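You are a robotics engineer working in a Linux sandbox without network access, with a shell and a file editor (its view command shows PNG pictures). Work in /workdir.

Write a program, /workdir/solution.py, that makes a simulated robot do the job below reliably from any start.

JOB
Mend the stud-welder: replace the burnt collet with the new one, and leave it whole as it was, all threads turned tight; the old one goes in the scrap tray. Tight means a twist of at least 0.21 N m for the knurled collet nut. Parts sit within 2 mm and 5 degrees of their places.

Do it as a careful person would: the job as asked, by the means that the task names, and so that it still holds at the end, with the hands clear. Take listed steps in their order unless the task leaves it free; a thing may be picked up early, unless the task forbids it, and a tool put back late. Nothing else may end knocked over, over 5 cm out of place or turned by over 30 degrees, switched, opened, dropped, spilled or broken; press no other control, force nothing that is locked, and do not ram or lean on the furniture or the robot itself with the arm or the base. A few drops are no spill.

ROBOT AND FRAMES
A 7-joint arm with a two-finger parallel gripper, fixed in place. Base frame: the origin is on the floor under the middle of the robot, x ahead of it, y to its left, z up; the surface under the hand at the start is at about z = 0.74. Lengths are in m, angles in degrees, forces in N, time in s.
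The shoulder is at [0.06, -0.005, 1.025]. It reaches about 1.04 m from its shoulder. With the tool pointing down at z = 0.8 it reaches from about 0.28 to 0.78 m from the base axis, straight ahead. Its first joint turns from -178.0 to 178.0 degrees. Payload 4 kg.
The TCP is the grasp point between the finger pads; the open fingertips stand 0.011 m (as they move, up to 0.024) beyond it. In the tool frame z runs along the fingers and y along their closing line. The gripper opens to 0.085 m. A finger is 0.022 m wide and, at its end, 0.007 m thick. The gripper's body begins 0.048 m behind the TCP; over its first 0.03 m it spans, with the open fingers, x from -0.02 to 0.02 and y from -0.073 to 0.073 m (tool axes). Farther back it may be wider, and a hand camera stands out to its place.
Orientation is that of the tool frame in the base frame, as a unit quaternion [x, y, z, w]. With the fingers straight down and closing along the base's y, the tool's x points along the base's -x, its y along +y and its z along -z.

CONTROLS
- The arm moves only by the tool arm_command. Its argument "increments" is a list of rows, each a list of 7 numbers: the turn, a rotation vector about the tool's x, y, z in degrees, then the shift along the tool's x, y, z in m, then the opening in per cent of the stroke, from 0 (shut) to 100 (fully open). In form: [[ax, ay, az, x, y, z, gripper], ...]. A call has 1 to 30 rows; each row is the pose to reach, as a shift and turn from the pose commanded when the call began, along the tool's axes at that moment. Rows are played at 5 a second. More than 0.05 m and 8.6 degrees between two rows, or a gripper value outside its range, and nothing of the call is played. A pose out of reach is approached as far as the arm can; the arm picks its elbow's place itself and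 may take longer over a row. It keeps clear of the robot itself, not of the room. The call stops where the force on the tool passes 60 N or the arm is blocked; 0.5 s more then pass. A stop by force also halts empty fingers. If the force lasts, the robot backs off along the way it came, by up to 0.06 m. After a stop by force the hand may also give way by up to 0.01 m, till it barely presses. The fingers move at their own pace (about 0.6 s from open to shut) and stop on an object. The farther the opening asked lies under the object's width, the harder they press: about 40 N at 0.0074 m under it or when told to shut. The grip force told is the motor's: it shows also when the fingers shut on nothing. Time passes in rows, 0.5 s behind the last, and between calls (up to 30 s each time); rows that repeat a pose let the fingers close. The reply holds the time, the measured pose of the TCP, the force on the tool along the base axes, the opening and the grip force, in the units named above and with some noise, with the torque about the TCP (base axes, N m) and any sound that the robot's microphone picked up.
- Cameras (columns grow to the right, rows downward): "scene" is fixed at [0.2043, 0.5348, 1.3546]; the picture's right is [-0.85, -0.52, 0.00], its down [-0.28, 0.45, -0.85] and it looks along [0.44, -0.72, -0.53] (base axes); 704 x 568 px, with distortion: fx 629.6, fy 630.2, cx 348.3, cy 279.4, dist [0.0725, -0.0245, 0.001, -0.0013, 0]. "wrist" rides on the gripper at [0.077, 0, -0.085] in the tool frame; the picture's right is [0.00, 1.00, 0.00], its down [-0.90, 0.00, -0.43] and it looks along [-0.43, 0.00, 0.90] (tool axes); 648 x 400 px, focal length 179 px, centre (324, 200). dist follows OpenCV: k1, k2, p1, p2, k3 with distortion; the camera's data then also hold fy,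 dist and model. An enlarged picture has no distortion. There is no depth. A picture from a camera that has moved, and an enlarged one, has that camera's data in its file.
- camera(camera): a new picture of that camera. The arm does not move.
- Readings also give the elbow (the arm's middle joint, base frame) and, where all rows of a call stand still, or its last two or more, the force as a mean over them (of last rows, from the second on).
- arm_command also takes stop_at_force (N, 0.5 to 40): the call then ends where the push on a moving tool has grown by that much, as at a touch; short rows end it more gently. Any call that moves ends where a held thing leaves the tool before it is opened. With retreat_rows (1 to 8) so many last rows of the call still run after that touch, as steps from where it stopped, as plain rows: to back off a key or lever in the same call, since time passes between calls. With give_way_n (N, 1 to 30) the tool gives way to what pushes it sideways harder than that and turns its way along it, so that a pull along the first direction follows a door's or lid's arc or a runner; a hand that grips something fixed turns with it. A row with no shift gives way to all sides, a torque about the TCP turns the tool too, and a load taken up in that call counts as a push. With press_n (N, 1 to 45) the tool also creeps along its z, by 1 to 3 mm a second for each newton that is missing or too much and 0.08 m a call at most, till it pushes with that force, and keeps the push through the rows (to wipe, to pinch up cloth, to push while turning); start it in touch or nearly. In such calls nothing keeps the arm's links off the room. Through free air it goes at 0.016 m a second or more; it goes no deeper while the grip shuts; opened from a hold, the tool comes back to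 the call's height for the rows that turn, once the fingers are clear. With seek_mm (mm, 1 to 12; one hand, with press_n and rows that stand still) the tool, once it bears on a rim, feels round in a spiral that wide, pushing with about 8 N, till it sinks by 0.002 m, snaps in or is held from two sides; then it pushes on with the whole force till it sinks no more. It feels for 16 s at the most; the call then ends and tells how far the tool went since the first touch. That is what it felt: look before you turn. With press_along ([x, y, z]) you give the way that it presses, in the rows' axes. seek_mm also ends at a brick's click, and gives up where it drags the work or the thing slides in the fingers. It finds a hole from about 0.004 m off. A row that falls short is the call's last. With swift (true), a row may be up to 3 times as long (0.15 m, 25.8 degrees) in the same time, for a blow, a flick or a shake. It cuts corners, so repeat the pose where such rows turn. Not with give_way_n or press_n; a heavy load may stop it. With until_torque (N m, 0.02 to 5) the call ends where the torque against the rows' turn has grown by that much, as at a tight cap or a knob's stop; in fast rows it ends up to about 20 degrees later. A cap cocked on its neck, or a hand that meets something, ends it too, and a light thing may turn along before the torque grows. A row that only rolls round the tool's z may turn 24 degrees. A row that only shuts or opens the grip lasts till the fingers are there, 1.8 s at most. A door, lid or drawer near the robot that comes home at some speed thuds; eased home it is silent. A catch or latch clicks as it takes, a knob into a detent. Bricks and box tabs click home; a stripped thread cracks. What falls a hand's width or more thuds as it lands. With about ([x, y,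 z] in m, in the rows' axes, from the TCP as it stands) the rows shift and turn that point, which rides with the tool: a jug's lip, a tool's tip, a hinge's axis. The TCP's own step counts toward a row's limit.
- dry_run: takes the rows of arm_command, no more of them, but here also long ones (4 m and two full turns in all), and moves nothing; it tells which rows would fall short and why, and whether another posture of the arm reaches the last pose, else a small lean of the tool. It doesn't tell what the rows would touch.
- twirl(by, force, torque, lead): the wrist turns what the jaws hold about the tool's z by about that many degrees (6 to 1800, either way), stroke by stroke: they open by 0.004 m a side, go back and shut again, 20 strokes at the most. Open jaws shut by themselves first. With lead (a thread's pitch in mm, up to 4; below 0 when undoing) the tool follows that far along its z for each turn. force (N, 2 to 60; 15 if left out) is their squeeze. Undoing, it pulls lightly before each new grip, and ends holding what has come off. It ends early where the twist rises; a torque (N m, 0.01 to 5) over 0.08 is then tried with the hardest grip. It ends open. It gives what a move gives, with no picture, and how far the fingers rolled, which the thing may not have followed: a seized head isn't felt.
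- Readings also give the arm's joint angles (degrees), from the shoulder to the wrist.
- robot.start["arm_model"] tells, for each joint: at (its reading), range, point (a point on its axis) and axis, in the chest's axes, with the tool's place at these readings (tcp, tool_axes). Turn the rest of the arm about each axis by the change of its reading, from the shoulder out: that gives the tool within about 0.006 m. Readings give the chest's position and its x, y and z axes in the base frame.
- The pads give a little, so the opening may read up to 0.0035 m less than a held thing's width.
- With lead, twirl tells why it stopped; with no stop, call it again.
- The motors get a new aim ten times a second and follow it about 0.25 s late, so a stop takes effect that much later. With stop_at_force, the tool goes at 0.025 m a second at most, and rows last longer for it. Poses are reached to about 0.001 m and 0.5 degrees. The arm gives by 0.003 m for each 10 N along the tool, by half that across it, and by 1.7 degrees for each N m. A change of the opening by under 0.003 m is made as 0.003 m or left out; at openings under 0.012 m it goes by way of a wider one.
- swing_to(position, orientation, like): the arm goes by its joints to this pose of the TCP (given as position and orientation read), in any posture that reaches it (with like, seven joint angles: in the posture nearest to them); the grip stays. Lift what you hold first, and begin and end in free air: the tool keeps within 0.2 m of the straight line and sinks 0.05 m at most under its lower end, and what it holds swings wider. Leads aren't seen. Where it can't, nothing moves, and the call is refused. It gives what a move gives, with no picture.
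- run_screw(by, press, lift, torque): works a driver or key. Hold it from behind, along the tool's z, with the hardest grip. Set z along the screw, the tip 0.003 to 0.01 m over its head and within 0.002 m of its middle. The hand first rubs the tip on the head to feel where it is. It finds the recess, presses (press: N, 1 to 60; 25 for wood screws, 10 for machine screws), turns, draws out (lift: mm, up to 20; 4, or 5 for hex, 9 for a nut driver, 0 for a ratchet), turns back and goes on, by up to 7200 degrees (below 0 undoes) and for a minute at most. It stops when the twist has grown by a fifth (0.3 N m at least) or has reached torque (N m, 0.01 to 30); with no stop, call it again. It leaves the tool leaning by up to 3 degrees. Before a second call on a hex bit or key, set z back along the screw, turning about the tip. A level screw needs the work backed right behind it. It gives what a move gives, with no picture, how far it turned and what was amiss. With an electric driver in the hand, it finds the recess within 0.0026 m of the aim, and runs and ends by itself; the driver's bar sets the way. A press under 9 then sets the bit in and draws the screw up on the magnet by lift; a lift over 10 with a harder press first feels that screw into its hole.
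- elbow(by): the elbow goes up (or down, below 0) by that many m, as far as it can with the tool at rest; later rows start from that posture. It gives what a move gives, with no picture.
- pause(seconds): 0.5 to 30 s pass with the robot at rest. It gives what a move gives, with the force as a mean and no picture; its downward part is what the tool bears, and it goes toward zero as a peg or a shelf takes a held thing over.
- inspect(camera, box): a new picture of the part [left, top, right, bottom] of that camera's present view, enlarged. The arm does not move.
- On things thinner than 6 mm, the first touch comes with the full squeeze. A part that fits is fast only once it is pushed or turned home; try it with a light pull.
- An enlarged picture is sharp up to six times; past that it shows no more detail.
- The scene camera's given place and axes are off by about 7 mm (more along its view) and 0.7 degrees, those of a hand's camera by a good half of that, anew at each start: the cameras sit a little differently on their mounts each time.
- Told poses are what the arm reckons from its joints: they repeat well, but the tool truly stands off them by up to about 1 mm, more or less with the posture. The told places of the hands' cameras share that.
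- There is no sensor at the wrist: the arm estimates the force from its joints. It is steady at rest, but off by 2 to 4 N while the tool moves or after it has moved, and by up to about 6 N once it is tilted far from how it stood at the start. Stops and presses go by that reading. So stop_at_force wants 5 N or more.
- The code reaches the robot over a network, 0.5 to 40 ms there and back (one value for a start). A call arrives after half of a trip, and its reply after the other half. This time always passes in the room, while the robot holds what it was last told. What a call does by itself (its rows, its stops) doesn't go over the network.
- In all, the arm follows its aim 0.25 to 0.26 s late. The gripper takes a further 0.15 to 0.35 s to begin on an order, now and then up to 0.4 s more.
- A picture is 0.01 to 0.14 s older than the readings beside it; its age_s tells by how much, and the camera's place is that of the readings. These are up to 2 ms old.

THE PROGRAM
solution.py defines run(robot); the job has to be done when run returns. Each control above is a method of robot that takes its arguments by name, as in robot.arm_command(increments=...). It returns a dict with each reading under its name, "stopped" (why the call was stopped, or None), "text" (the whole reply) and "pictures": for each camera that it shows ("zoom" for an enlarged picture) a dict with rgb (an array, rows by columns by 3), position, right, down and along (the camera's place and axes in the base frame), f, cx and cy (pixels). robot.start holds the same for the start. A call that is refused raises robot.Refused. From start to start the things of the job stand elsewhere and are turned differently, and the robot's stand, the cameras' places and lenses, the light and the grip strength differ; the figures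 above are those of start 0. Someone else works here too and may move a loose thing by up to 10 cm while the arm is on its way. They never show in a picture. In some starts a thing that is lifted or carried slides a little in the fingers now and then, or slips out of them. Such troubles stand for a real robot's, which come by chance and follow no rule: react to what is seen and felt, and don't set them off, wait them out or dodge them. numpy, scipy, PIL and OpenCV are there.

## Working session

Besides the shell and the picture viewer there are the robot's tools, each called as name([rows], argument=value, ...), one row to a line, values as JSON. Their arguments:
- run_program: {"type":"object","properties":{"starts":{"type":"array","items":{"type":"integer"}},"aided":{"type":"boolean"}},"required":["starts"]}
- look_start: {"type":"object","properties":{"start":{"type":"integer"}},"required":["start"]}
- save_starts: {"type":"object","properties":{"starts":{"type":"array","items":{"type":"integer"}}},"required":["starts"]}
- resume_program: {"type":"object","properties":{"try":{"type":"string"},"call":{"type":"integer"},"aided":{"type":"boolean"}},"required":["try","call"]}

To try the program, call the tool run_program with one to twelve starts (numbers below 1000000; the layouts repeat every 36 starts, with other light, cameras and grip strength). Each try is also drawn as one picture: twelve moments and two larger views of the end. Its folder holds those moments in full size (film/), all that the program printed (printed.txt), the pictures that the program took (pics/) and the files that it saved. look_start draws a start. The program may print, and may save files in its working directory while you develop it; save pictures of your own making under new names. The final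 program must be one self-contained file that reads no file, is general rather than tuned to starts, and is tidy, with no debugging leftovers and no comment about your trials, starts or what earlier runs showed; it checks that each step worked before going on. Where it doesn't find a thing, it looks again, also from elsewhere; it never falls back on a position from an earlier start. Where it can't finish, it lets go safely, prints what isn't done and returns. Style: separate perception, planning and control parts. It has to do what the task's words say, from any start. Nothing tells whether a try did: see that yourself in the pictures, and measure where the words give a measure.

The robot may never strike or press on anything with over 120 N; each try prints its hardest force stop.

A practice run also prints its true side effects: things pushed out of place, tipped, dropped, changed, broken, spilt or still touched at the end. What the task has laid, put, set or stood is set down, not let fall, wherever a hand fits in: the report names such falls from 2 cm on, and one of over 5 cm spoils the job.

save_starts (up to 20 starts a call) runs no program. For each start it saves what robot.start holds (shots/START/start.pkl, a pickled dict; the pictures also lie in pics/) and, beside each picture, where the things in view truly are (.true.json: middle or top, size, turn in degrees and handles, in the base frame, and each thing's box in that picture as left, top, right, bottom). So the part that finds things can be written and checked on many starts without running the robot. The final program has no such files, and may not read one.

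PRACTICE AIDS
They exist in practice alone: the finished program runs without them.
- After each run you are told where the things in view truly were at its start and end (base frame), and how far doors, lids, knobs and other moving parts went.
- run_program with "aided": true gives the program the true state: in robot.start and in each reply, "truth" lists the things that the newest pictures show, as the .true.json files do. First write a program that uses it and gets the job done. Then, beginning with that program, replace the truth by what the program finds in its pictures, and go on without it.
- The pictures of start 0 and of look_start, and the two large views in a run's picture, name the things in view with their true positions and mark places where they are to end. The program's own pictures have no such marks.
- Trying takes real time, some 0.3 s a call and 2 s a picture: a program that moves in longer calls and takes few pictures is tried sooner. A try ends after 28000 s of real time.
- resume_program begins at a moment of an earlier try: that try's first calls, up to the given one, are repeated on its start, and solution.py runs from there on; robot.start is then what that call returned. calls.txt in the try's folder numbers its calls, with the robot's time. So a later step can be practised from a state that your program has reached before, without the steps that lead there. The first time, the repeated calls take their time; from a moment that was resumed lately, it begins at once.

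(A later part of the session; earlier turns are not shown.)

```bash
cd /workdir && sed -n '/^\[227/,/^\[508/p' runs/028_start73/log.txt | grep -v "_lower\|again" | cut -c1-180 | head -90
```

```text
[227  400] @@ DROP gun foot from [-75.1   0.7 131.9]
[239  418] locate gun foot 2v near [ 565.6 -280.8  759. ] -> sup 0.86 [ 544.3 -281.9  758.6] lean 90.1 yaw -141.9 err [-0.2 -0.7 -0.4] tilt 90 (2.0s)
[239  418] grasp gun foot grip 5 [ 545.2 -243.7  771.5] angles [-84.6   0.   -0.1] posture [544.3   0.1  45.6 -58.5] open 29
[248  468] locate_in_hand gun foot slid [ 0.4 -0.3 -0.2] turned [-0.  -0.  -0.1] err [-0.1 -0.6 -0.4] tilt 90 max 0.82 of 39 
[250  474] _release [ 430.2 -241.8  771.7] angles [-84.8   0.1  -0.1] posture [443.6   0.   32.5 -52.2] 
[258  483] locate gun foot 2v near [ 448.4 -278.5  758.7] -> sup 0.88 [ 429.1 -280.6  759.2] lean 89.9 yaw -136.9 err [-0.3 -0.3  0.2] tilt 90 
[258  483] grasp gun foot grip 2 [ 442.1 -279.4  771.7] angles [-84.7   0.    0.1] posture [473.5   0.1  36.1 -48.9] open 46
[267  529] locate_in_hand gun foot slid [ 0.   0.7 -0.7] turned [-0.  -0.   0.8] err [ 0.1 -0.9  1.2] tilt 90 max 0.83 of 39 
[269  535] _release [ 442.3 -278.6  771.7] angles [-84.8   0.1   0.1] posture [473.4   0.2  36.1 -49. ] 
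[277  544] locate gun foot 2v near [ 447.7 -278.5  760.1] -> sup 0.86 [ 428.6 -279.8  758.7] lean 89.8 yaw 30.4 err [ 0.2 -0.6 -0.3] tilt 90 
[277  544] grasp gun foot grip 2 [ 441.5 -278.6  771.3] angles [-84.7   0.    0.2] posture [472.1   0.2  35.8 -48.9] open 46
[285  589]    stop stopped in row 8: the held thing left the tool; the commanded pose is now the measured one
[298  608] locate gun foot 2v near [ 398.6 -372.3  759. ] -> sup 0.91 [ 398.8 -371.9  740.3] lean 0.0 yaw 32.8 err [-0.2 -0.9 -0.1] tilt 0 (2.3s)
[298  608] grasp gun foot grip 0 [ 398.8 -371.9  764. ] angles [-57.2   0.    0. ] posture [501.7   0.   38.9  -9.9] open 58
[305  625] @@ OK gun foot calls 77
[307  632] @@ DROP gun foot from [-66.5 -25.8 151.1]
[319  647] locate gun foot 2v near [ 537.3 -280.9  759. ] -> sup 0.38 [ 550.9 -270.6  763. ] lean 84.6 yaw 114.6 err [-8.6 -8.1  4.3] tilt 119 (8.7s)
[324  664]    roll estimate off by -29 [-3.6, 52.9, 48.9, 77.0, -40.4, 68.0, -122.0]
[326  666] locate gun foot 2v near [ 553.3 -266.2  759. ] -> sup 0.60 [ 555.7 -264.9  763.1] lean 109.1 yaw -159.9 err [-3.  -2.3 -1.3] tilt 119 (9.1s)
[329  681] locate gun foot 3v near [ 542.2 -276.7  756.9] -> sup 0.83 [ 557.7 -263.4  766.3] lean 119.3 yaw -149.0 err [-0.1 -0.4 -0.3] tilt 119 (4.2s)
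[329  681] grasp gun foot grip 5 [ 526.  -241.1  772.3] angles [-47.8  -0.   29.3] posture [489.4  47.1  41.7  34. ] open 29
[339  733] locate_in_hand gun foot slid [ 2.6  0.3 13.2] turned [ -0.    0.  -15.1] err [-0.5 -1.2  1.1] tilt 90 max 0.86 of 44 
[341  738] _release [ 415.4 -473.1  778.6] angles [-47.8   5.3  -0.1] posture [619.5   0.6  62.7   4.4] 
[349  748] locate gun foot 2v near [ 429.8 -511.   753. ] -> sup 0.80 [ 443.4 -497.7  758.3] lean 89.8 yaw 30.3 err [-0.6 -0.9 -0.6] tilt 90 (2.2s)
[349  748] grasp gun foot grip 1 [ 417.6 -521.3  765.6] angles [ 42.4 -62.    0. ] posture [726.8  52.5 105.3 121.8] open 50
[349  748] grasp gun foot grip 2 [ 433.9 -506.5  770.9] angles [-47.6   0.   -0.2] posture [627.8   0.3  58.2   5.5] open 46
[358  795] locate_in_hand gun foot slid [ 0.1 -0.1 -0.9] turned [-0.  -0.   1.4] err [-0.1 -0.1 -0.2] tilt 90 max 0.84 of 39 
[360  801] _release [ 434.2 -506.3  770.9] angles [-47.6   0.   -0.3] posture [627.9   0.3  58.2   5.3] 
[368  809] locate gun foot 2v near [ 429.7 -510.1  759.3] -> sup 0.81 [ 443.9 -497.2  758.9] lean 89.9 yaw 178.6 err [-0.1 -0.4 -0.1] tilt 90 
[368  809] grasp gun foot grip 1 [ 418.2 -520.8  766.1] angles [ 42.5 -62.    0. ] posture [726.8  52.5 105.3 121.8] open 50
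[368  809] grasp gun foot grip 2 [ 434.4 -506.   771.5] angles [-47.5   0.   -0.1] posture [627.8   0.1  58.3   5.7] open 46
[377  854] locate_in_hand gun foot slid [ 0.  -0.  -0.6] turned [0. 0. 2.] err [-0.6 -0.9  1. ] tilt 90 max 0.82 of 39 
[379  860] _release [ 433.8 -505.6  771.7] angles [-47.6  -0.1  -0.2] posture [626.7   0.2  58.    5.4] 
[387  868] locate gun foot 2v near [ 429.5 -510.   759.9] -> sup 0.83 [ 443.3 -496.9  759.4] lean 90.0 yaw -47.1 err [-0.7 -1.1  0.4] tilt 90 
[387  868] grasp gun foot grip 1 [ 417.6 -520.5  766.5] angles [ 42.6 -62.    0. ] posture [726.7  52.5 105.4 121.9] open 50
[387  868] grasp gun foot grip 2 [ 433.8 -505.7  771.9] angles [-47.4   0.   -0. ] posture [627.3   0.   58.2   5.9] open 46
[396  913] locate_in_hand gun foot slid [-0.1 -0.2 -0.9] turned [ 0.  -0.   0.9] err [ 0.2 -1.   1.4] tilt 90 max 0.85 of 39 
[398  919] _release [ 433.6 -506.2  771.5] angles [-47.5   0.3   0. ] posture [629.    0.   58.7   5.7] 
[406  927] locate gun foot 2v near [ 429.5 -510.4  760.2] -> sup 0.83 [ 443.  -497.   759.4] lean 90.0 yaw 111.4 err [-1.  -0.2  0.4] tilt 90 
[406  927] grasp gun foot grip 1 [ 417.3 -520.7  766.6] angles [ 42.6 -62.   -0. ] posture [726.9  52.5 105.5 121.8] open 50
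[406  927] grasp gun foot grip 2 [ 433.4 -505.8  772. ] angles [-47.4   0.    0. ] posture [627.3   0.   58.2   6. ] open 46
[415  973] locate_in_hand gun foot slid [-0.  -0.4 -0.5] turned [-0.  -0.   0.7] err [-0.3 -0.9  0.4] tilt 90 max 0.86 of 39 
[417  978] _release [ 434.1 -506.1  774. ] angles [-47.3   0.2   0.1] posture [628.9   0.1  58.8   6. ] 
[425  988] locate gun foot 2v near [ 430.1 -510.   761.9] -> sup 0.82 [ 443.3 -496.7  759.7] lean 90.0 yaw -52.8 err [-0.6 -1.   0.7] tilt 90 
[425  988] grasp gun foot grip 1 [ 417.7 -520.6  766.8] angles [ 43. -62.  -0.] posture [728.2  52.5 106.2 121.2] open 50
[425  988] grasp gun foot grip 2 [ 433.8 -505.6  772.2] angles [-47.   0.   0.] posture [627.3   0.   58.3   6.2] open 46
[434 1034] locate_in_hand gun foot slid [-0.1 -0.2 -0.4] turned [-0.   0.   1.1] err [ 0.5 -1.1  0.7] tilt 90 max 0.85 of 39 
[436 1040] _release [ 433.7 -505.9  772.2] angles [-47.1  -0.1   0. ] posture [627.    0.1  58.1   6.2] 
[444 1048] locate gun foot 2v near [ 429.7 -510.8  760. ] -> sup 0.83 [ 443.  -496.7  759.4] lean 90.0 yaw 130.9 err [ 0.1 -1.   0.4] tilt 90 
[444 1048] grasp gun foot grip 1 [ 417.5 -520.6  766.5] angles [ 43.1 -62.    0. ] posture [728.5  52.5 106.4 121.1] open 50
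[444 1048] grasp gun foot grip 2 [ 433.5 -505.6  771.9] angles [-46.9   0.    0. ] posture [627.1   0.   58.2   6.3] open 46
[453 1093] locate_in_hand gun foot slid [ 0.  -0.1  0. ] turned [0. 0. 2.] err [-0.3 -1.3  0.6] tilt 91 max 0.79 of 39 
[455 1099] _release [ 434.4 -506.6  771.9] angles [-47.   0.   0.] posture [628.5   0.   58.4   6.2] 
[463 1107] locate gun foot 2v near [ 429.7 -510.3  759.4] -> sup 0.83 [ 443.6 -497.2  759.9] lean 90.1 yaw -66.1 err [-0.3 -0.6  0.9] tilt 90 
[463 1107] grasp gun foot grip 2 [ 434.2 -506.2  772.5] angles [-46.7   0.    0.1] posture [628.1   0.1  58.4   6.6] open 46
[472 1152] locate_in_hand gun foot slid [ 0.  -0.   0.4] turned [0.  0.  1.1] err [ 0.3 -1.1  0.6] tilt 90 max 0.87 of 39 
[474 1157] _release [ 433.1 -505.3  772.7] angles [-46.6  -0.    0.3] posture [626.8   0.3  58.2   7. ] 
[482 1165] locate gun foot 2v near [ 429.3 -510.   759.7] -> sup 0.84 [ 442.7 -496.2  759.2] lean 90.0 yaw 137.2 err [-0.2 -0.6  0.2] tilt 90 
[482 1165] grasp gun foot grip 1 [ 417.3 -520.3  766.4] angles [ 43.5 -62.   -0. ] posture [729.9  52.6 107.3 120.5] open 50
[482 1165] grasp gun foot grip 2 [ 433.2 -505.2  771.8] angles [-46.5   0.   -0. ] posture [626.6   0.   58.1   6.7] open 46
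[490 1211]    stop stopped in row 7: the held thing left the tool; the commanded pose is now the measured one
[502 1228] locate gun foot 2v near [ 366.8 -521.1  759. ] -> sup 0.89 [ 367.8 -519.5  740.2] lean 0.0 yaw 42.5 err [-0.2 -0.5 -0.2] tilt 0 (1.9s)
[502 1228] grasp gun foot grip 0 [ 367.8 -519.5  763.8] angles [-47.5   0.    0. ] posture [601.5   0.   53.2  11.6] open 58
[508 1244] @@ OK gun foot calls 200
```

```bash
cd /workdir && ls runs/028_start77/pics | tail -3; sed -n '/^\[169/,/^\[287/p' runs/028_start77/log.txt | cut -c1-180 | head -20;  sed -n '/^\[ 67/,/^\[141/p' runs/028_start77/log.txt | cut -c1-180 | head -30; cp runs/028_start77/pics/$(ls runs/028_start77/pics | grep scene.png | tail -1) v/c.png
```

```text
607_wrist.png
608_scene.json
608_scene.png
[169  304]    heard thud
[169  304] @@ DROP spatter guard from [-43.1 -51.3 153.4]
[179  319] locate spatter guard 2v near [532.1 257.9 751.5] -> sup 0.00 None  
[196  350] locate spatter guard 2v near [ 243.6 -426.3  751.5] -> sup 0.00 None  
[203  366] locate spatter guard 2v near [591.2 354.7 751.5] -> sup 0.00 None  
[210  379] locate spatter guard 2v near [590.  -80.2 810. ] -> sup 0.54 [591.7 -53.6 821.8] lean 86.0 yaw 95.3 err [ 425.5 -102.7  768.3] tilt 0 (2.2s)
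[213  385] locate spatter guard 3v near [602.9 -51.  822.6] -> sup 0.40 [592.  -52.9 814.6] lean 86.3 yaw 96.1 err [ 425.8 -102.1  761.1] tilt 0 
[238  429]    roll estimate off by 50 [1.9, 31.8, -60.8, 133.4, 46.1, 39.4, 42.5]
[240  431] locate spatter guard 2v near [237.8 207.4 751.5] -> sup 0.00 None  
[247  442] locate spatter guard 2v near [591.1 330.9 751.5] -> sup 0.00 None  
[255  454] locate spatter guard 2v near [238.5 294.7 751.5] -> sup 0.53 [233.6 281.3 822.3] lean 88.0 yaw 85.9 err [ 51.6 230.4 768.6] tilt 0 (3.6s)
[260  467] locate spatter guard 3v near [222.1 281.4 822.8] -> sup 0.32 [217.3 276.  810.7] lean 92.0 yaw -94.1 err [ 51.3 225.  756.4] tilt 0 
[269  483] locate spatter guard 2v near [633.2 289.5 751.5] -> sup 0.00 None  
[276  492] locate spatter guard 2v near [539.2 383.6 751.5] -> sup 0.00 None  
[287  512] locate spatter guard 2v near [237.5 151.9 751.5] -> sup 0.00 None  
[ 67  115] @@ DROP spatter guard from [-21.7 -25.9 157.9]
[ 77  130] locate spatter guard 2v near [651.5 259.6 751.5] -> sup 0.00 None  
[ 85  140] locate spatter guard 2v near [531.7 267.6 751.5] -> sup 0.00 None  
[ 97  160] locate spatter guard 2v near [558.3  73.2 751.5] -> sup 0.49 [564.2  95.8 758.6] lean 90.6 yaw -0.1 err [-17.8 175.7 -82.5] tilt 0 (3.1s)
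[ 99  170]    roll estimate off by 29 [-18.4, 47.3, -46.9, 86.9, 37.2, 62.4, 121.9]
[102  172] locate spatter guard 3v near [575.7  95.7 758.4] -> sup 0.28 [580.  103.1 755.1] lean 89.4 yaw 180.0 err [-18.  183.1 -85.8] tilt 0 (5.0s)
[112  195] locate spatter guard 2v near [649.  300.6 751.5] -> sup 0.00 None  
[118  202] locate spatter guard 2v near [574.8 368.8 751.5] -> sup 0.00 None  
[128  224] locate spatter guard 2v near [295.1 623.6 751.5] -> sup 0.38 [303.2 659.5 754.2] lean 90.6 yaw -89.8 err [-286.9  747.5  -86.9] tilt 0 (4.1s)
[135  244] locate spatter guard 2v near [590.  -80.2 810. ] -> sup 0.88 [589.8 -79.9 833.3] lean 0.0 yaw -0.0 err [-0.2  0.1  0.3] tilt 0 
[135  244] grasp spatter guard grip 0 [589.8 -79.9 856.8] angles [-120.    0.    0.] posture [ 553.4    0.    55.7 -112. ] open 60
[139  251] locate_again spatter guard moved [ 0.  -0.3  0. ] err [-0.2 -0.2  0.3] tilt 0 [0.71] 
[141  255] @@ OK spatter guard calls 73
```

View /workdir/runs/028_start77/film.png

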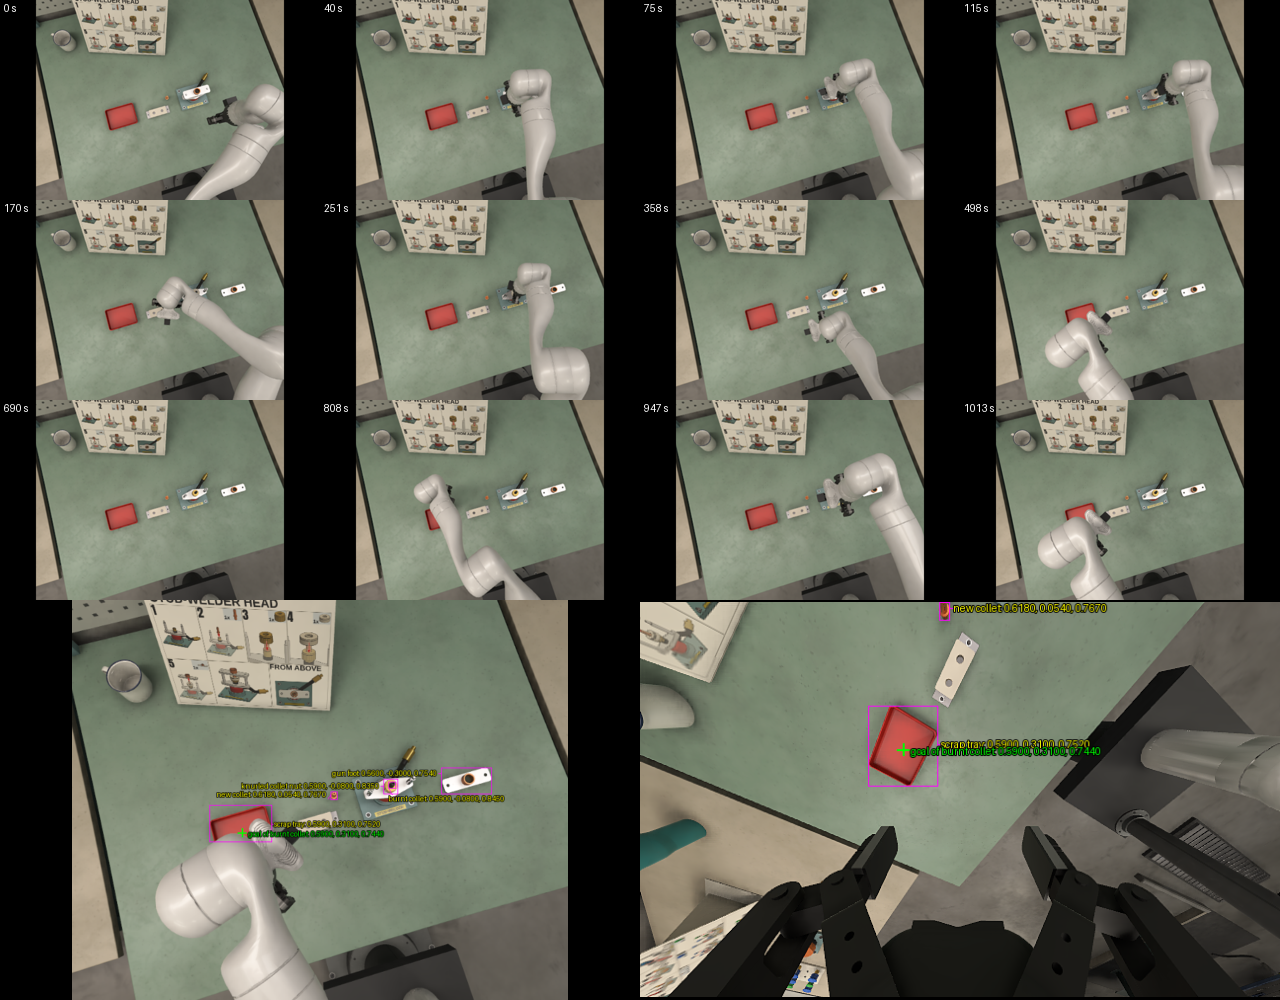

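```bash
cd /workdir && wc -l src/*.py && cat build.sh && cat src/00_head.py src/10_geometry.py src/20_models.py
```

```text
   27 src/00_head.py
  231 src/10_geometry.py
  149 src/20_models.py
  247 src/30_camera.py
  219 src/35_finding.py
  413 src/50_planning.py
  127 src/60_control.py
  179 src/70_looking.py
  170 src/80_handling.py
  101 src/90_job.py
 1863 total
#!/bin/bash
cd /workdir; cat src/*.py "$@" > solution.py; python3 -m py_compile solution.py && (python3 -m pyflakes solution.py 2>/dev/null | head)
"""Mend a stud-welder: swap its burnt collet for the new one and put the head together again.

The head is a stack on one upright spindle: collet, knurled nut, spatter guard, and the gun foot on two pins.
Parts of this file: geometry, models of the things, perception, planning, control, the job.
Lengths are in m, angles in degrees and forces in N, unless it says otherwise.
"""
from bisect import insort
from collections import namedtuple
from copy import copy
from dataclasses import dataclass, replace
from functools import cache
from itertools import islice, product

import cv2
import numpy as np
from scipy import ndimage
from scipy.spatial.transform import Rotation


class Mishap(Exception):
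    """A step went wrong in a way that another try may mend."""


class GiveUp(Exception):
    """The job can't be finished."""


# ======================================================================================================
# Geometry
# ======================================================================================================

MM = 0.001
X_AXIS, Y_AXIS, UP = np.eye(3)


def turn(axis, degrees):
    return Rotation.from_euler(axis, degrees, degrees=True).as_matrix()


def turn_about(vector, degrees=1.0):
    return Rotation.from_rotvec(np.multiply(vector, degrees), degrees=True).as_matrix()


def wrap(degrees, period=360.0):
    return (degrees + period / 2) % period - period / 2


def bearing(vector):
    return float(np.degrees(np.arctan2(vector[1], vector[0])))


def at_height(point, z):
    return np.array([point[0], point[1], z], float)


def flat_distance(a, b):
    return float(np.hypot(a[0] - b[0], a[1] - b[1]))


def angle_between(a, b):
    return float(np.degrees(np.arctan2(np.linalg.norm(np.cross(a, b)), np.dot(a, b))))


def unit(vector):
    return vector / np.linalg.norm(vector)


def grid(xs, ys, zs):
    return np.stack(np.meshgrid(xs, ys, zs, indexing="ij"), -1).reshape(-1, 3)


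def spaced(reach, step):
    """Steps to both sides of 0, as far as reach."""
    count = int(round(reach / step))
    return np.arange(-count, count + 1) * step


class Pose:
    """A rigid placement: origin p, and axes as the columns of R."""

    def __init__(self, p, R=None):
        self.p = np.array(p, float)
        self.R = np.eye(3) if R is None else np.array(R, float)

    def __matmul__(self, other):
        return Pose(self.apply(other.p), self.R @ other.R)

    def apply(self, points):
        return np.asarray(points, float) @ self.R.T + self.p

    def undo(self, points):
        return (np.asarray(points, float) - self.p) @ self.R

    def inverse(self):
        return Pose(-self.p @ self.R, self.R.T)

    def shifted(self, by):
        return Pose(self.p + by, self.R)

    def turned(self, R, about):
        """This pose, turned by R about a point."""
        return Pose(about + R @ (self.p - about), R @ self.R)

    def spun(self, degrees):
        """This pose, turned about its own z."""
        return Pose(self.p, self.R @ turn("z", degrees))

    def turn_to(self, other):
        """The rotation vector, about this pose's own axes, that leads to the other's orientation."""
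        return Rotation.from_matrix(self.R.T @ other.R).as_rotvec(degrees=True)

    @property
    def axis(self):
        return self.R[:, 2]

    @property
    def yaw(self):
        return bearing(self.R[:, 0])

    @property
    def lean(self):
        return angle_between(self.axis, UP)


ORIGIN = Pose(np.zeros(3))


class Round:
    """A cylinder or cone along z, sizes in mm. edges names what shows of it in a picture:
    t top rim, b bottom rim, s sides, h top of the bore, u underside of the bore."""

    def __init__(self, radius, z0, z1, top_radius=None, bore=0.0, at=(0, 0), edges=""):
        self.r0, self.r1 = radius * MM, (radius if top_radius is None else top_radius) * MM
        self.z0, self.z1, self.bore = z0 * MM, z1 * MM, bore * MM
        self.centre, self.edges = np.array([at[0], at[1], 0.0]) * MM, edges
        widest = max(self.r0, self.r1)
        self.low, self.high = self.centre + (-widest, -widest, self.z0), self.centre + (widest, widest, self.z1)

    def distance(self, q):
        r, z = np.hypot(q[..., 0] - self.centre[0], q[..., 1] - self.centre[1]), q[..., 2]
        side = r - (self.r0 + (self.r1 - self.r0) * np.clip((z - self.z0) / (self.z1 - self.z0), 0, 1))
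        if self.bore:
            side = np.maximum(side, self.bore - r)
        return _extruded(side, np.maximum(self.z0 - z, z - self.z1))

    def _ring(self, radius, z, count):
        a = (np.arange(count) + 0.5) * 2 * np.pi / count
        points = np.stack([radius * np.cos(a), radius * np.sin(a), np.full(count, z)], 1) + self.centre
        return points, np.stack([-np.sin(a), np.cos(a), np.zeros(count)], 1)

    def hull(self):
        return np.vstack([self._ring(self.r0, self.z0, 20)[0], self._ring(self.r1, self.z1, 20)[0]])

    def outline(self, eye, spacing):
        """Lists (points, tangents) of each edge, as seen from eye."""
        rings = {"t": (self.r1, self.z1), "b": (self.r0, self.z0), "h": (self.bore, self.z1)}
        if eye[2] < self.z0:
            rings["u"] = (self.bore, self.z0)
        found = [self._ring(r, z, max(12, int(2 * np.pi * r / spacing)))
                 for key, (r, z) in rings.items() if key in self.edges]
        e = eye - self.centre
        grazing = (self.r0 + (self.r1 - self.r0) * (e[2] - self.z0) / (self.z1 - self.z0)) / max(np.hypot(*e[:2]), 1e-9)
        if "s" in self.edges and abs(grazing) < 1:
            for sign in (-1, 1):
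                a = np.arctan2(e[1], e[0]) + sign * np.arccos(grazing)
                out = np.array([np.cos(a), np.sin(a), 0.0])
                found.append(_segment(self.centre + self.r0 * out + self.z0 * UP,
                                      self.centre + self.r1 * out + self.z1 * UP, spacing))
        return found


class Prism:
    """A convex polygon (corners anticlockwise) drawn out along z, sizes in mm. edges: t top, b bottom outline."""

    def __init__(self, corners, z0, z1, edges=""):
        self.corners, self.z0, self.z1, self.edges = np.array(corners, float) * MM, z0 * MM, z1 * MM, edges
        sides = np.roll(self.corners, -1, 0) - self.corners
        self.normals = sides[:, ::-1] * (1, -1) / np.linalg.norm(sides, axis=1, keepdims=True)
        self.limits = np.sum(self.normals * self.corners, 1)
        self.low, self.high = np.append(self.corners.min(0), self.z0), np.append(self.corners.max(0), self.z1)

    def distance(self, q):
        side = (q[..., :2] @ self.normals.T - self.limits).max(-1)
        return _extruded(side, np.maximum(self.z0 - q[..., 2], q[..., 2] - self.z1))

    def _polygon(self, z):
        return np.column_stack([self.corners, np.full(len(self.corners), z)])

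    def hull(self):
        return np.vstack([self._polygon(self.z0), self._polygon(self.z1)])

    def outline(self, eye, spacing):
        polygons = [self._polygon(z) for key, z in (("t", self.z1), ("b", self.z0)) if key in self.edges]
        return [_segment(a, b, spacing) for polygon in polygons for a, b in zip(polygon, np.roll(polygon, -1, 0))]


def slab(length_x, length_y, z0, z1, corner=0.0, at=(0, 0), edges=""):
    """A box with rounded upright corners, sizes in mm."""
    core, corners = np.array([length_x, length_y]) / 2 - corner, []
    for quadrant, signs in enumerate([(1, 1), (-1, 1), (-1, -1), (1, -1)]):
        for a in (quadrant + np.linspace(0, 1, 6 if corner else 1)) * np.pi / 2:
            corners.append(at + core * signs + corner * np.array([np.cos(a), np.sin(a)]))
    return Prism(corners, z0, z1, edges)


def _extruded(a, b):
    return np.hypot(np.maximum(a, 0), np.maximum(b, 0)) + np.minimum(np.maximum(a, b), 0)


def _segment(a, b, spacing):
    length = np.linalg.norm(b - a)
    count = max(1, int(length / spacing))
    return a + np.outer((np.arange(count) + 0.5) / count, b - a), np.tile((b - a) / length, (count, 1))


@dataclass
class Body:
    """A shape (a list of Round and Prism solids) at a pose."""
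    shape: list
    pose: Pose

    def distance(self, points):
        q = self.pose.undo(points)
        return np.min([solid.distance(q) for solid in self.shape], axis=0)

    def hides(self, points, eye, depth):
        """Which of the points' lines of sight to the eye pass through the body by more than depth."""
        start = self.pose.undo(points)
        sight = self.pose.undo(eye) - start
        sight[np.abs(sight) < 1e-9] = 1e-9
        hidden = np.zeros(len(start), bool)
        for solid in self.shape:
            low, high = (solid.low - start) / sight, (solid.high - start) / sight
            enter, leave = np.maximum(np.minimum(low, high).max(1), 0), np.minimum(np.maximum(low, high).min(1), 0.9)
            hit = (enter < leave) & ~hidden
            if hit.any():
                steps = enter[hit, None] + (leave - enter)[hit, None] * np.linspace(0.02, 0.98, 20)
                hidden[hit] = solid.distance(start[hit, None] + steps[..., None] * sight[hit, None]).min(1) < -depth
        return hidden

    def hulls(self):
        return [self.pose.apply(solid.hull()) for solid in self.shape]

    def corners(self):
        return np.vstack(self.hulls())

    def underside(self):
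        return self.corners()[:, 2].min()

    def skin(self, step=3 * MM):
        """Points spread over the body's surface."""
        solids = [grid(*(np.linspace(a, b, int((b - a) / step) + 2) for a, b in zip(solid.low, solid.high)))
                  for solid in self.shape]
        points = self.pose.apply(np.vstack(solids))
        depth = self.distance(points)
        return np.vstack([points[(depth < 0.2 * step) & (depth > -0.8 * step)], self.corners()])


# ======================================================================================================
# Models of the things (shapes in mm, each with its origin in the middle of its underside)
# ======================================================================================================

BENCH = 0.74
SIDES = (-1, 1)


@dataclass(eq=False)
class Thing:
    name: str
    shape: list
    colour: str         # the colour that it is known by
    patches: list       # the solids that show this colour
    rests: list         # the orientations in which it may be found

    def at(self, pose):
        return Body(self.shape, pose)

    @property
    def mark(self):
        """The middle of its main patch of colour."""
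        return (self.patches[0].low + self.patches[0].high) / 2


@dataclass(eq=False)
class Grip:
    width: float                # across the pads
    at: np.ndarray              # the point of the part between the pads
    line: np.ndarray = None     # along which the pads close; None for any line that is square to the part's axis
    spares: tuple = ()          # solids of the part that the fingers have to keep off


@dataclass(eq=False)
class Part(Thing):
    grips: list         # the proper grip, then those that only serve to get the part into the open
    seat: float         # the height of its underside on the welder
    entry: float        # the height of what it is slipped over or into
    leans: tuple        # the leans of its axis at which it can be set down

    @property
    def grip(self):
        return self.grips[0]

    @property
    def is_round(self):
        return self.grip.line is None


def grip(width, z, y=0, **more):
    return Grip(width * MM, np.array([0, y, z]) * MM, **more)


def round_rests(lying):
    return [np.eye(3), turn("y", 180)] + [turn("yz", (lying, yaw)) for yaw in range(0, 360, 15)]


def collet(name, colour):
    shape = [Round(5.8, 0, 17.4, edges="bs"), Round(9, 17.4, 21.9, edges="tbs"), Round(5.9, 21.9, 47.8, edges="s"),
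             Round(5.9, 47.8, 53.9, top_radius=4.62, edges="ts")]
    return Part(name, shape, colour, [Round(5, 26, 48)], round_rests(97),
                [grip(12, 41), grip(18, 20), grip(54, 27, line=UP)],
                seat=78 * MM, entry=95 * MM, leans=(0, 97))


NEW_COLLET, BURNT_COLLET = collet("new collet", "warm"), collet("burnt collet", "dark")
NUT = Part("collet nut",
           [Round(15.75, 0, 16, bore=11.15, edges="bsu"), Round(14.75, 16, 20, bore=6.7, edges="th")],
           "warm", [Round(15, 2, 18, bore=11)], round_rests(90),
           [grip(32, 12), grip(20, 10, line=UP)],
           seat=85 * MM, entry=132 * MM, leans=(0, 90, 180))
GUARD = Part("spatter guard",
             [Round(19.7, 0, 13.2, bore=17.45, edges="bsu"), Round(19.9, 13.2, 15.8, bore=8.35, edges="thu")],
             "pale", [Round(19, 8, 15, bore=12)], round_rests(90),
             [grip(40, 9), grip(16, 8, line=UP)],
             seat=93 * MM, entry=132 * MM, leans=(0, 90, 180))
FOOT_PLATE = slab(38.2, 128, 0, 9, corner=8.2, edges="tb")
FOOT = Part("gun foot",
            [FOOT_PLATE, Round(14.9, 9, 26.1, bore=10.9, edges="tsh"),
             *(Round(4.15, 5, 9.01, at=(0, 52 * side), edges="t") for side in SIDES)],
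            "warm", [Round(14.5, 12, 26, bore=11)],
            [turn("yz", (lean, yaw)) for lean in (0, 90, -90) for yaw in range(0, 180, 6)],
            [grip(38, 7, line=X_AXIS), grip(30, 21.5, spares=(FOOT_PLATE,)), grip(26, 13, line=UP),
             *(grip(38, 7, 42 * side, line=X_AXIS) for side in SIDES), *(grip(9, 4.5, 38 * side, line=UP) for side in SIDES)],
            seat=122.3 * MM, entry=134 * MM, leans=(0,))
STACK = (BURNT_COLLET, NUT, GUARD, FOOT)

THREAD_PITCH, THREAD_LENGTH = 1.5 * MM, 4.5 * MM

LABEL = slab(12.15, 85.6, 0, 7.7, at=(-51.2, 0), edges="t")
WELDER_PLATE = [slab(118.7, 148.7, 0, 6.7, edges="t")]
WELDER_WORKS = [
    LABEL,
    *(Round(6.9, 5, 8.2, at=(46.1 * a, 60.25 * b), edges="t") for a in SIDES for b in SIDES),    # washers
    Round(36, 6, 24), Round(30, 24, 61),                                                         # body
    Prism([(25.2, 0), (11, 60.3), (7, 63.3), (-7, 63.3), (-11, 60.3), (-25.2, 0),
           (-11, -60.3), (-7, -63.3), (7, -63.3), (11, -60.3)], 60, 69.7, edges="t"),            # yoke
    Round(12, 69, 82, bore=6.05), Round(9.7, 82, 95.1, bore=6.05, edges="tsh"),                  # spindle
    *(Round(5.95, 69, 122.2, at=(0, 52 * side), edges="ts") for side in SIDES),                  # legs
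    *(Round(3.9, 122.2, 130, at=(0, 52 * side), edges="s") for side in SIDES),                   # pins
    *(Round(3.9, 130, 134.2, top_radius=2.75, at=(0, 52 * side), edges="t") for side in SIDES),
    Prism([(9.5, -28.5), (36.5, -61), (53.5, -47), (26.5, -14.5)], 10, 52),                      # cable
    Prism([(36.5, -61), (92.5, -128.5), (109.5, -114.5), (53.5, -47)], 0, 22)]                   # plug
WELDER_BARE = WELDER_PLATE + WELDER_WORKS


def altered(solid, **changes):
    twin = copy(solid)
    vars(twin).update(changes)
    return twin


def raised(solid, by):
    return altered(solid, z0=solid.z0 + by, z1=solid.z1 + by, low=solid.low + by * UP, high=solid.high + by * UP)


WELDER = Thing("stud-welder", WELDER_BARE + [raised(solid, part.seat) for part in STACK for solid in part.shape],
               "warm", [raised(FOOT.patches[0], FOOT.seat), LABEL], [turn("z", yaw) for yaw in range(0, 360, 5)])

TRAY_SIZE, TRAY_FLOOR, TRAY_RIM = np.array([150, 110]), 4, 25
TRAY = [slab(*TRAY_SIZE, 0, TRAY_FLOOR),
        *(slab(4, TRAY_SIZE[1], 0, TRAY_RIM, at=(side * (TRAY_SIZE[0] / 2 - 2), 0)) for side in SIDES),
        *(slab(TRAY_SIZE[0], 4, 0, TRAY_RIM, at=(0, side * (TRAY_SIZE[1] / 2 - 2))) for side in SIDES)]

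# ---- the hand, in the tool's frame -------------------------------------------------------------------

FULLY_OPEN, PAD_WIDTH = 0.085, 0.022
HAND_CAMERA = Pose([0.077, 0, -0.085], turn("zy", (90, -25.4)))
HAND_BACK = [Round(40, -200, -95), Round(48, -360, -200),                                   # housing and wrist
             slab(60, 44, -135, -82, at=(70, 0)), slab(46, 94, -195, -143, at=(53, 0)),     # cameras
             slab(22, 38, -152, -103, at=(-46, 0))]                                         # junction box


def fingertip(opening):
    """How far the fingertips stand beyond the TCP."""
    return float(np.interp(opening, [0.02, 0.04, 0.06, FULLY_OPEN], [0.024, 0.0225, 0.019, 0.011]))


def fingers(opening):
    inner, tip = opening / MM / 2, fingertip(opening) / MM
    shape = [slab(42, 70, -95, -52), slab(28, 140, -108, -56)]
    for side in SIDES:
        shape += [slab(22, 7, tip - 37.5, tip, at=(0, side * (inner + 3.5))),
                  slab(16, 8, tip - 45, tip - 5, at=(0, side * (inner + 10))),
                  slab(28, 34, tip - 70, tip - 38, at=(0, side * (inner + 17))),
                  slab(40, 16, tip - 70, tip - 45, at=(0, side * (inner + 5)))]
    return shape
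```

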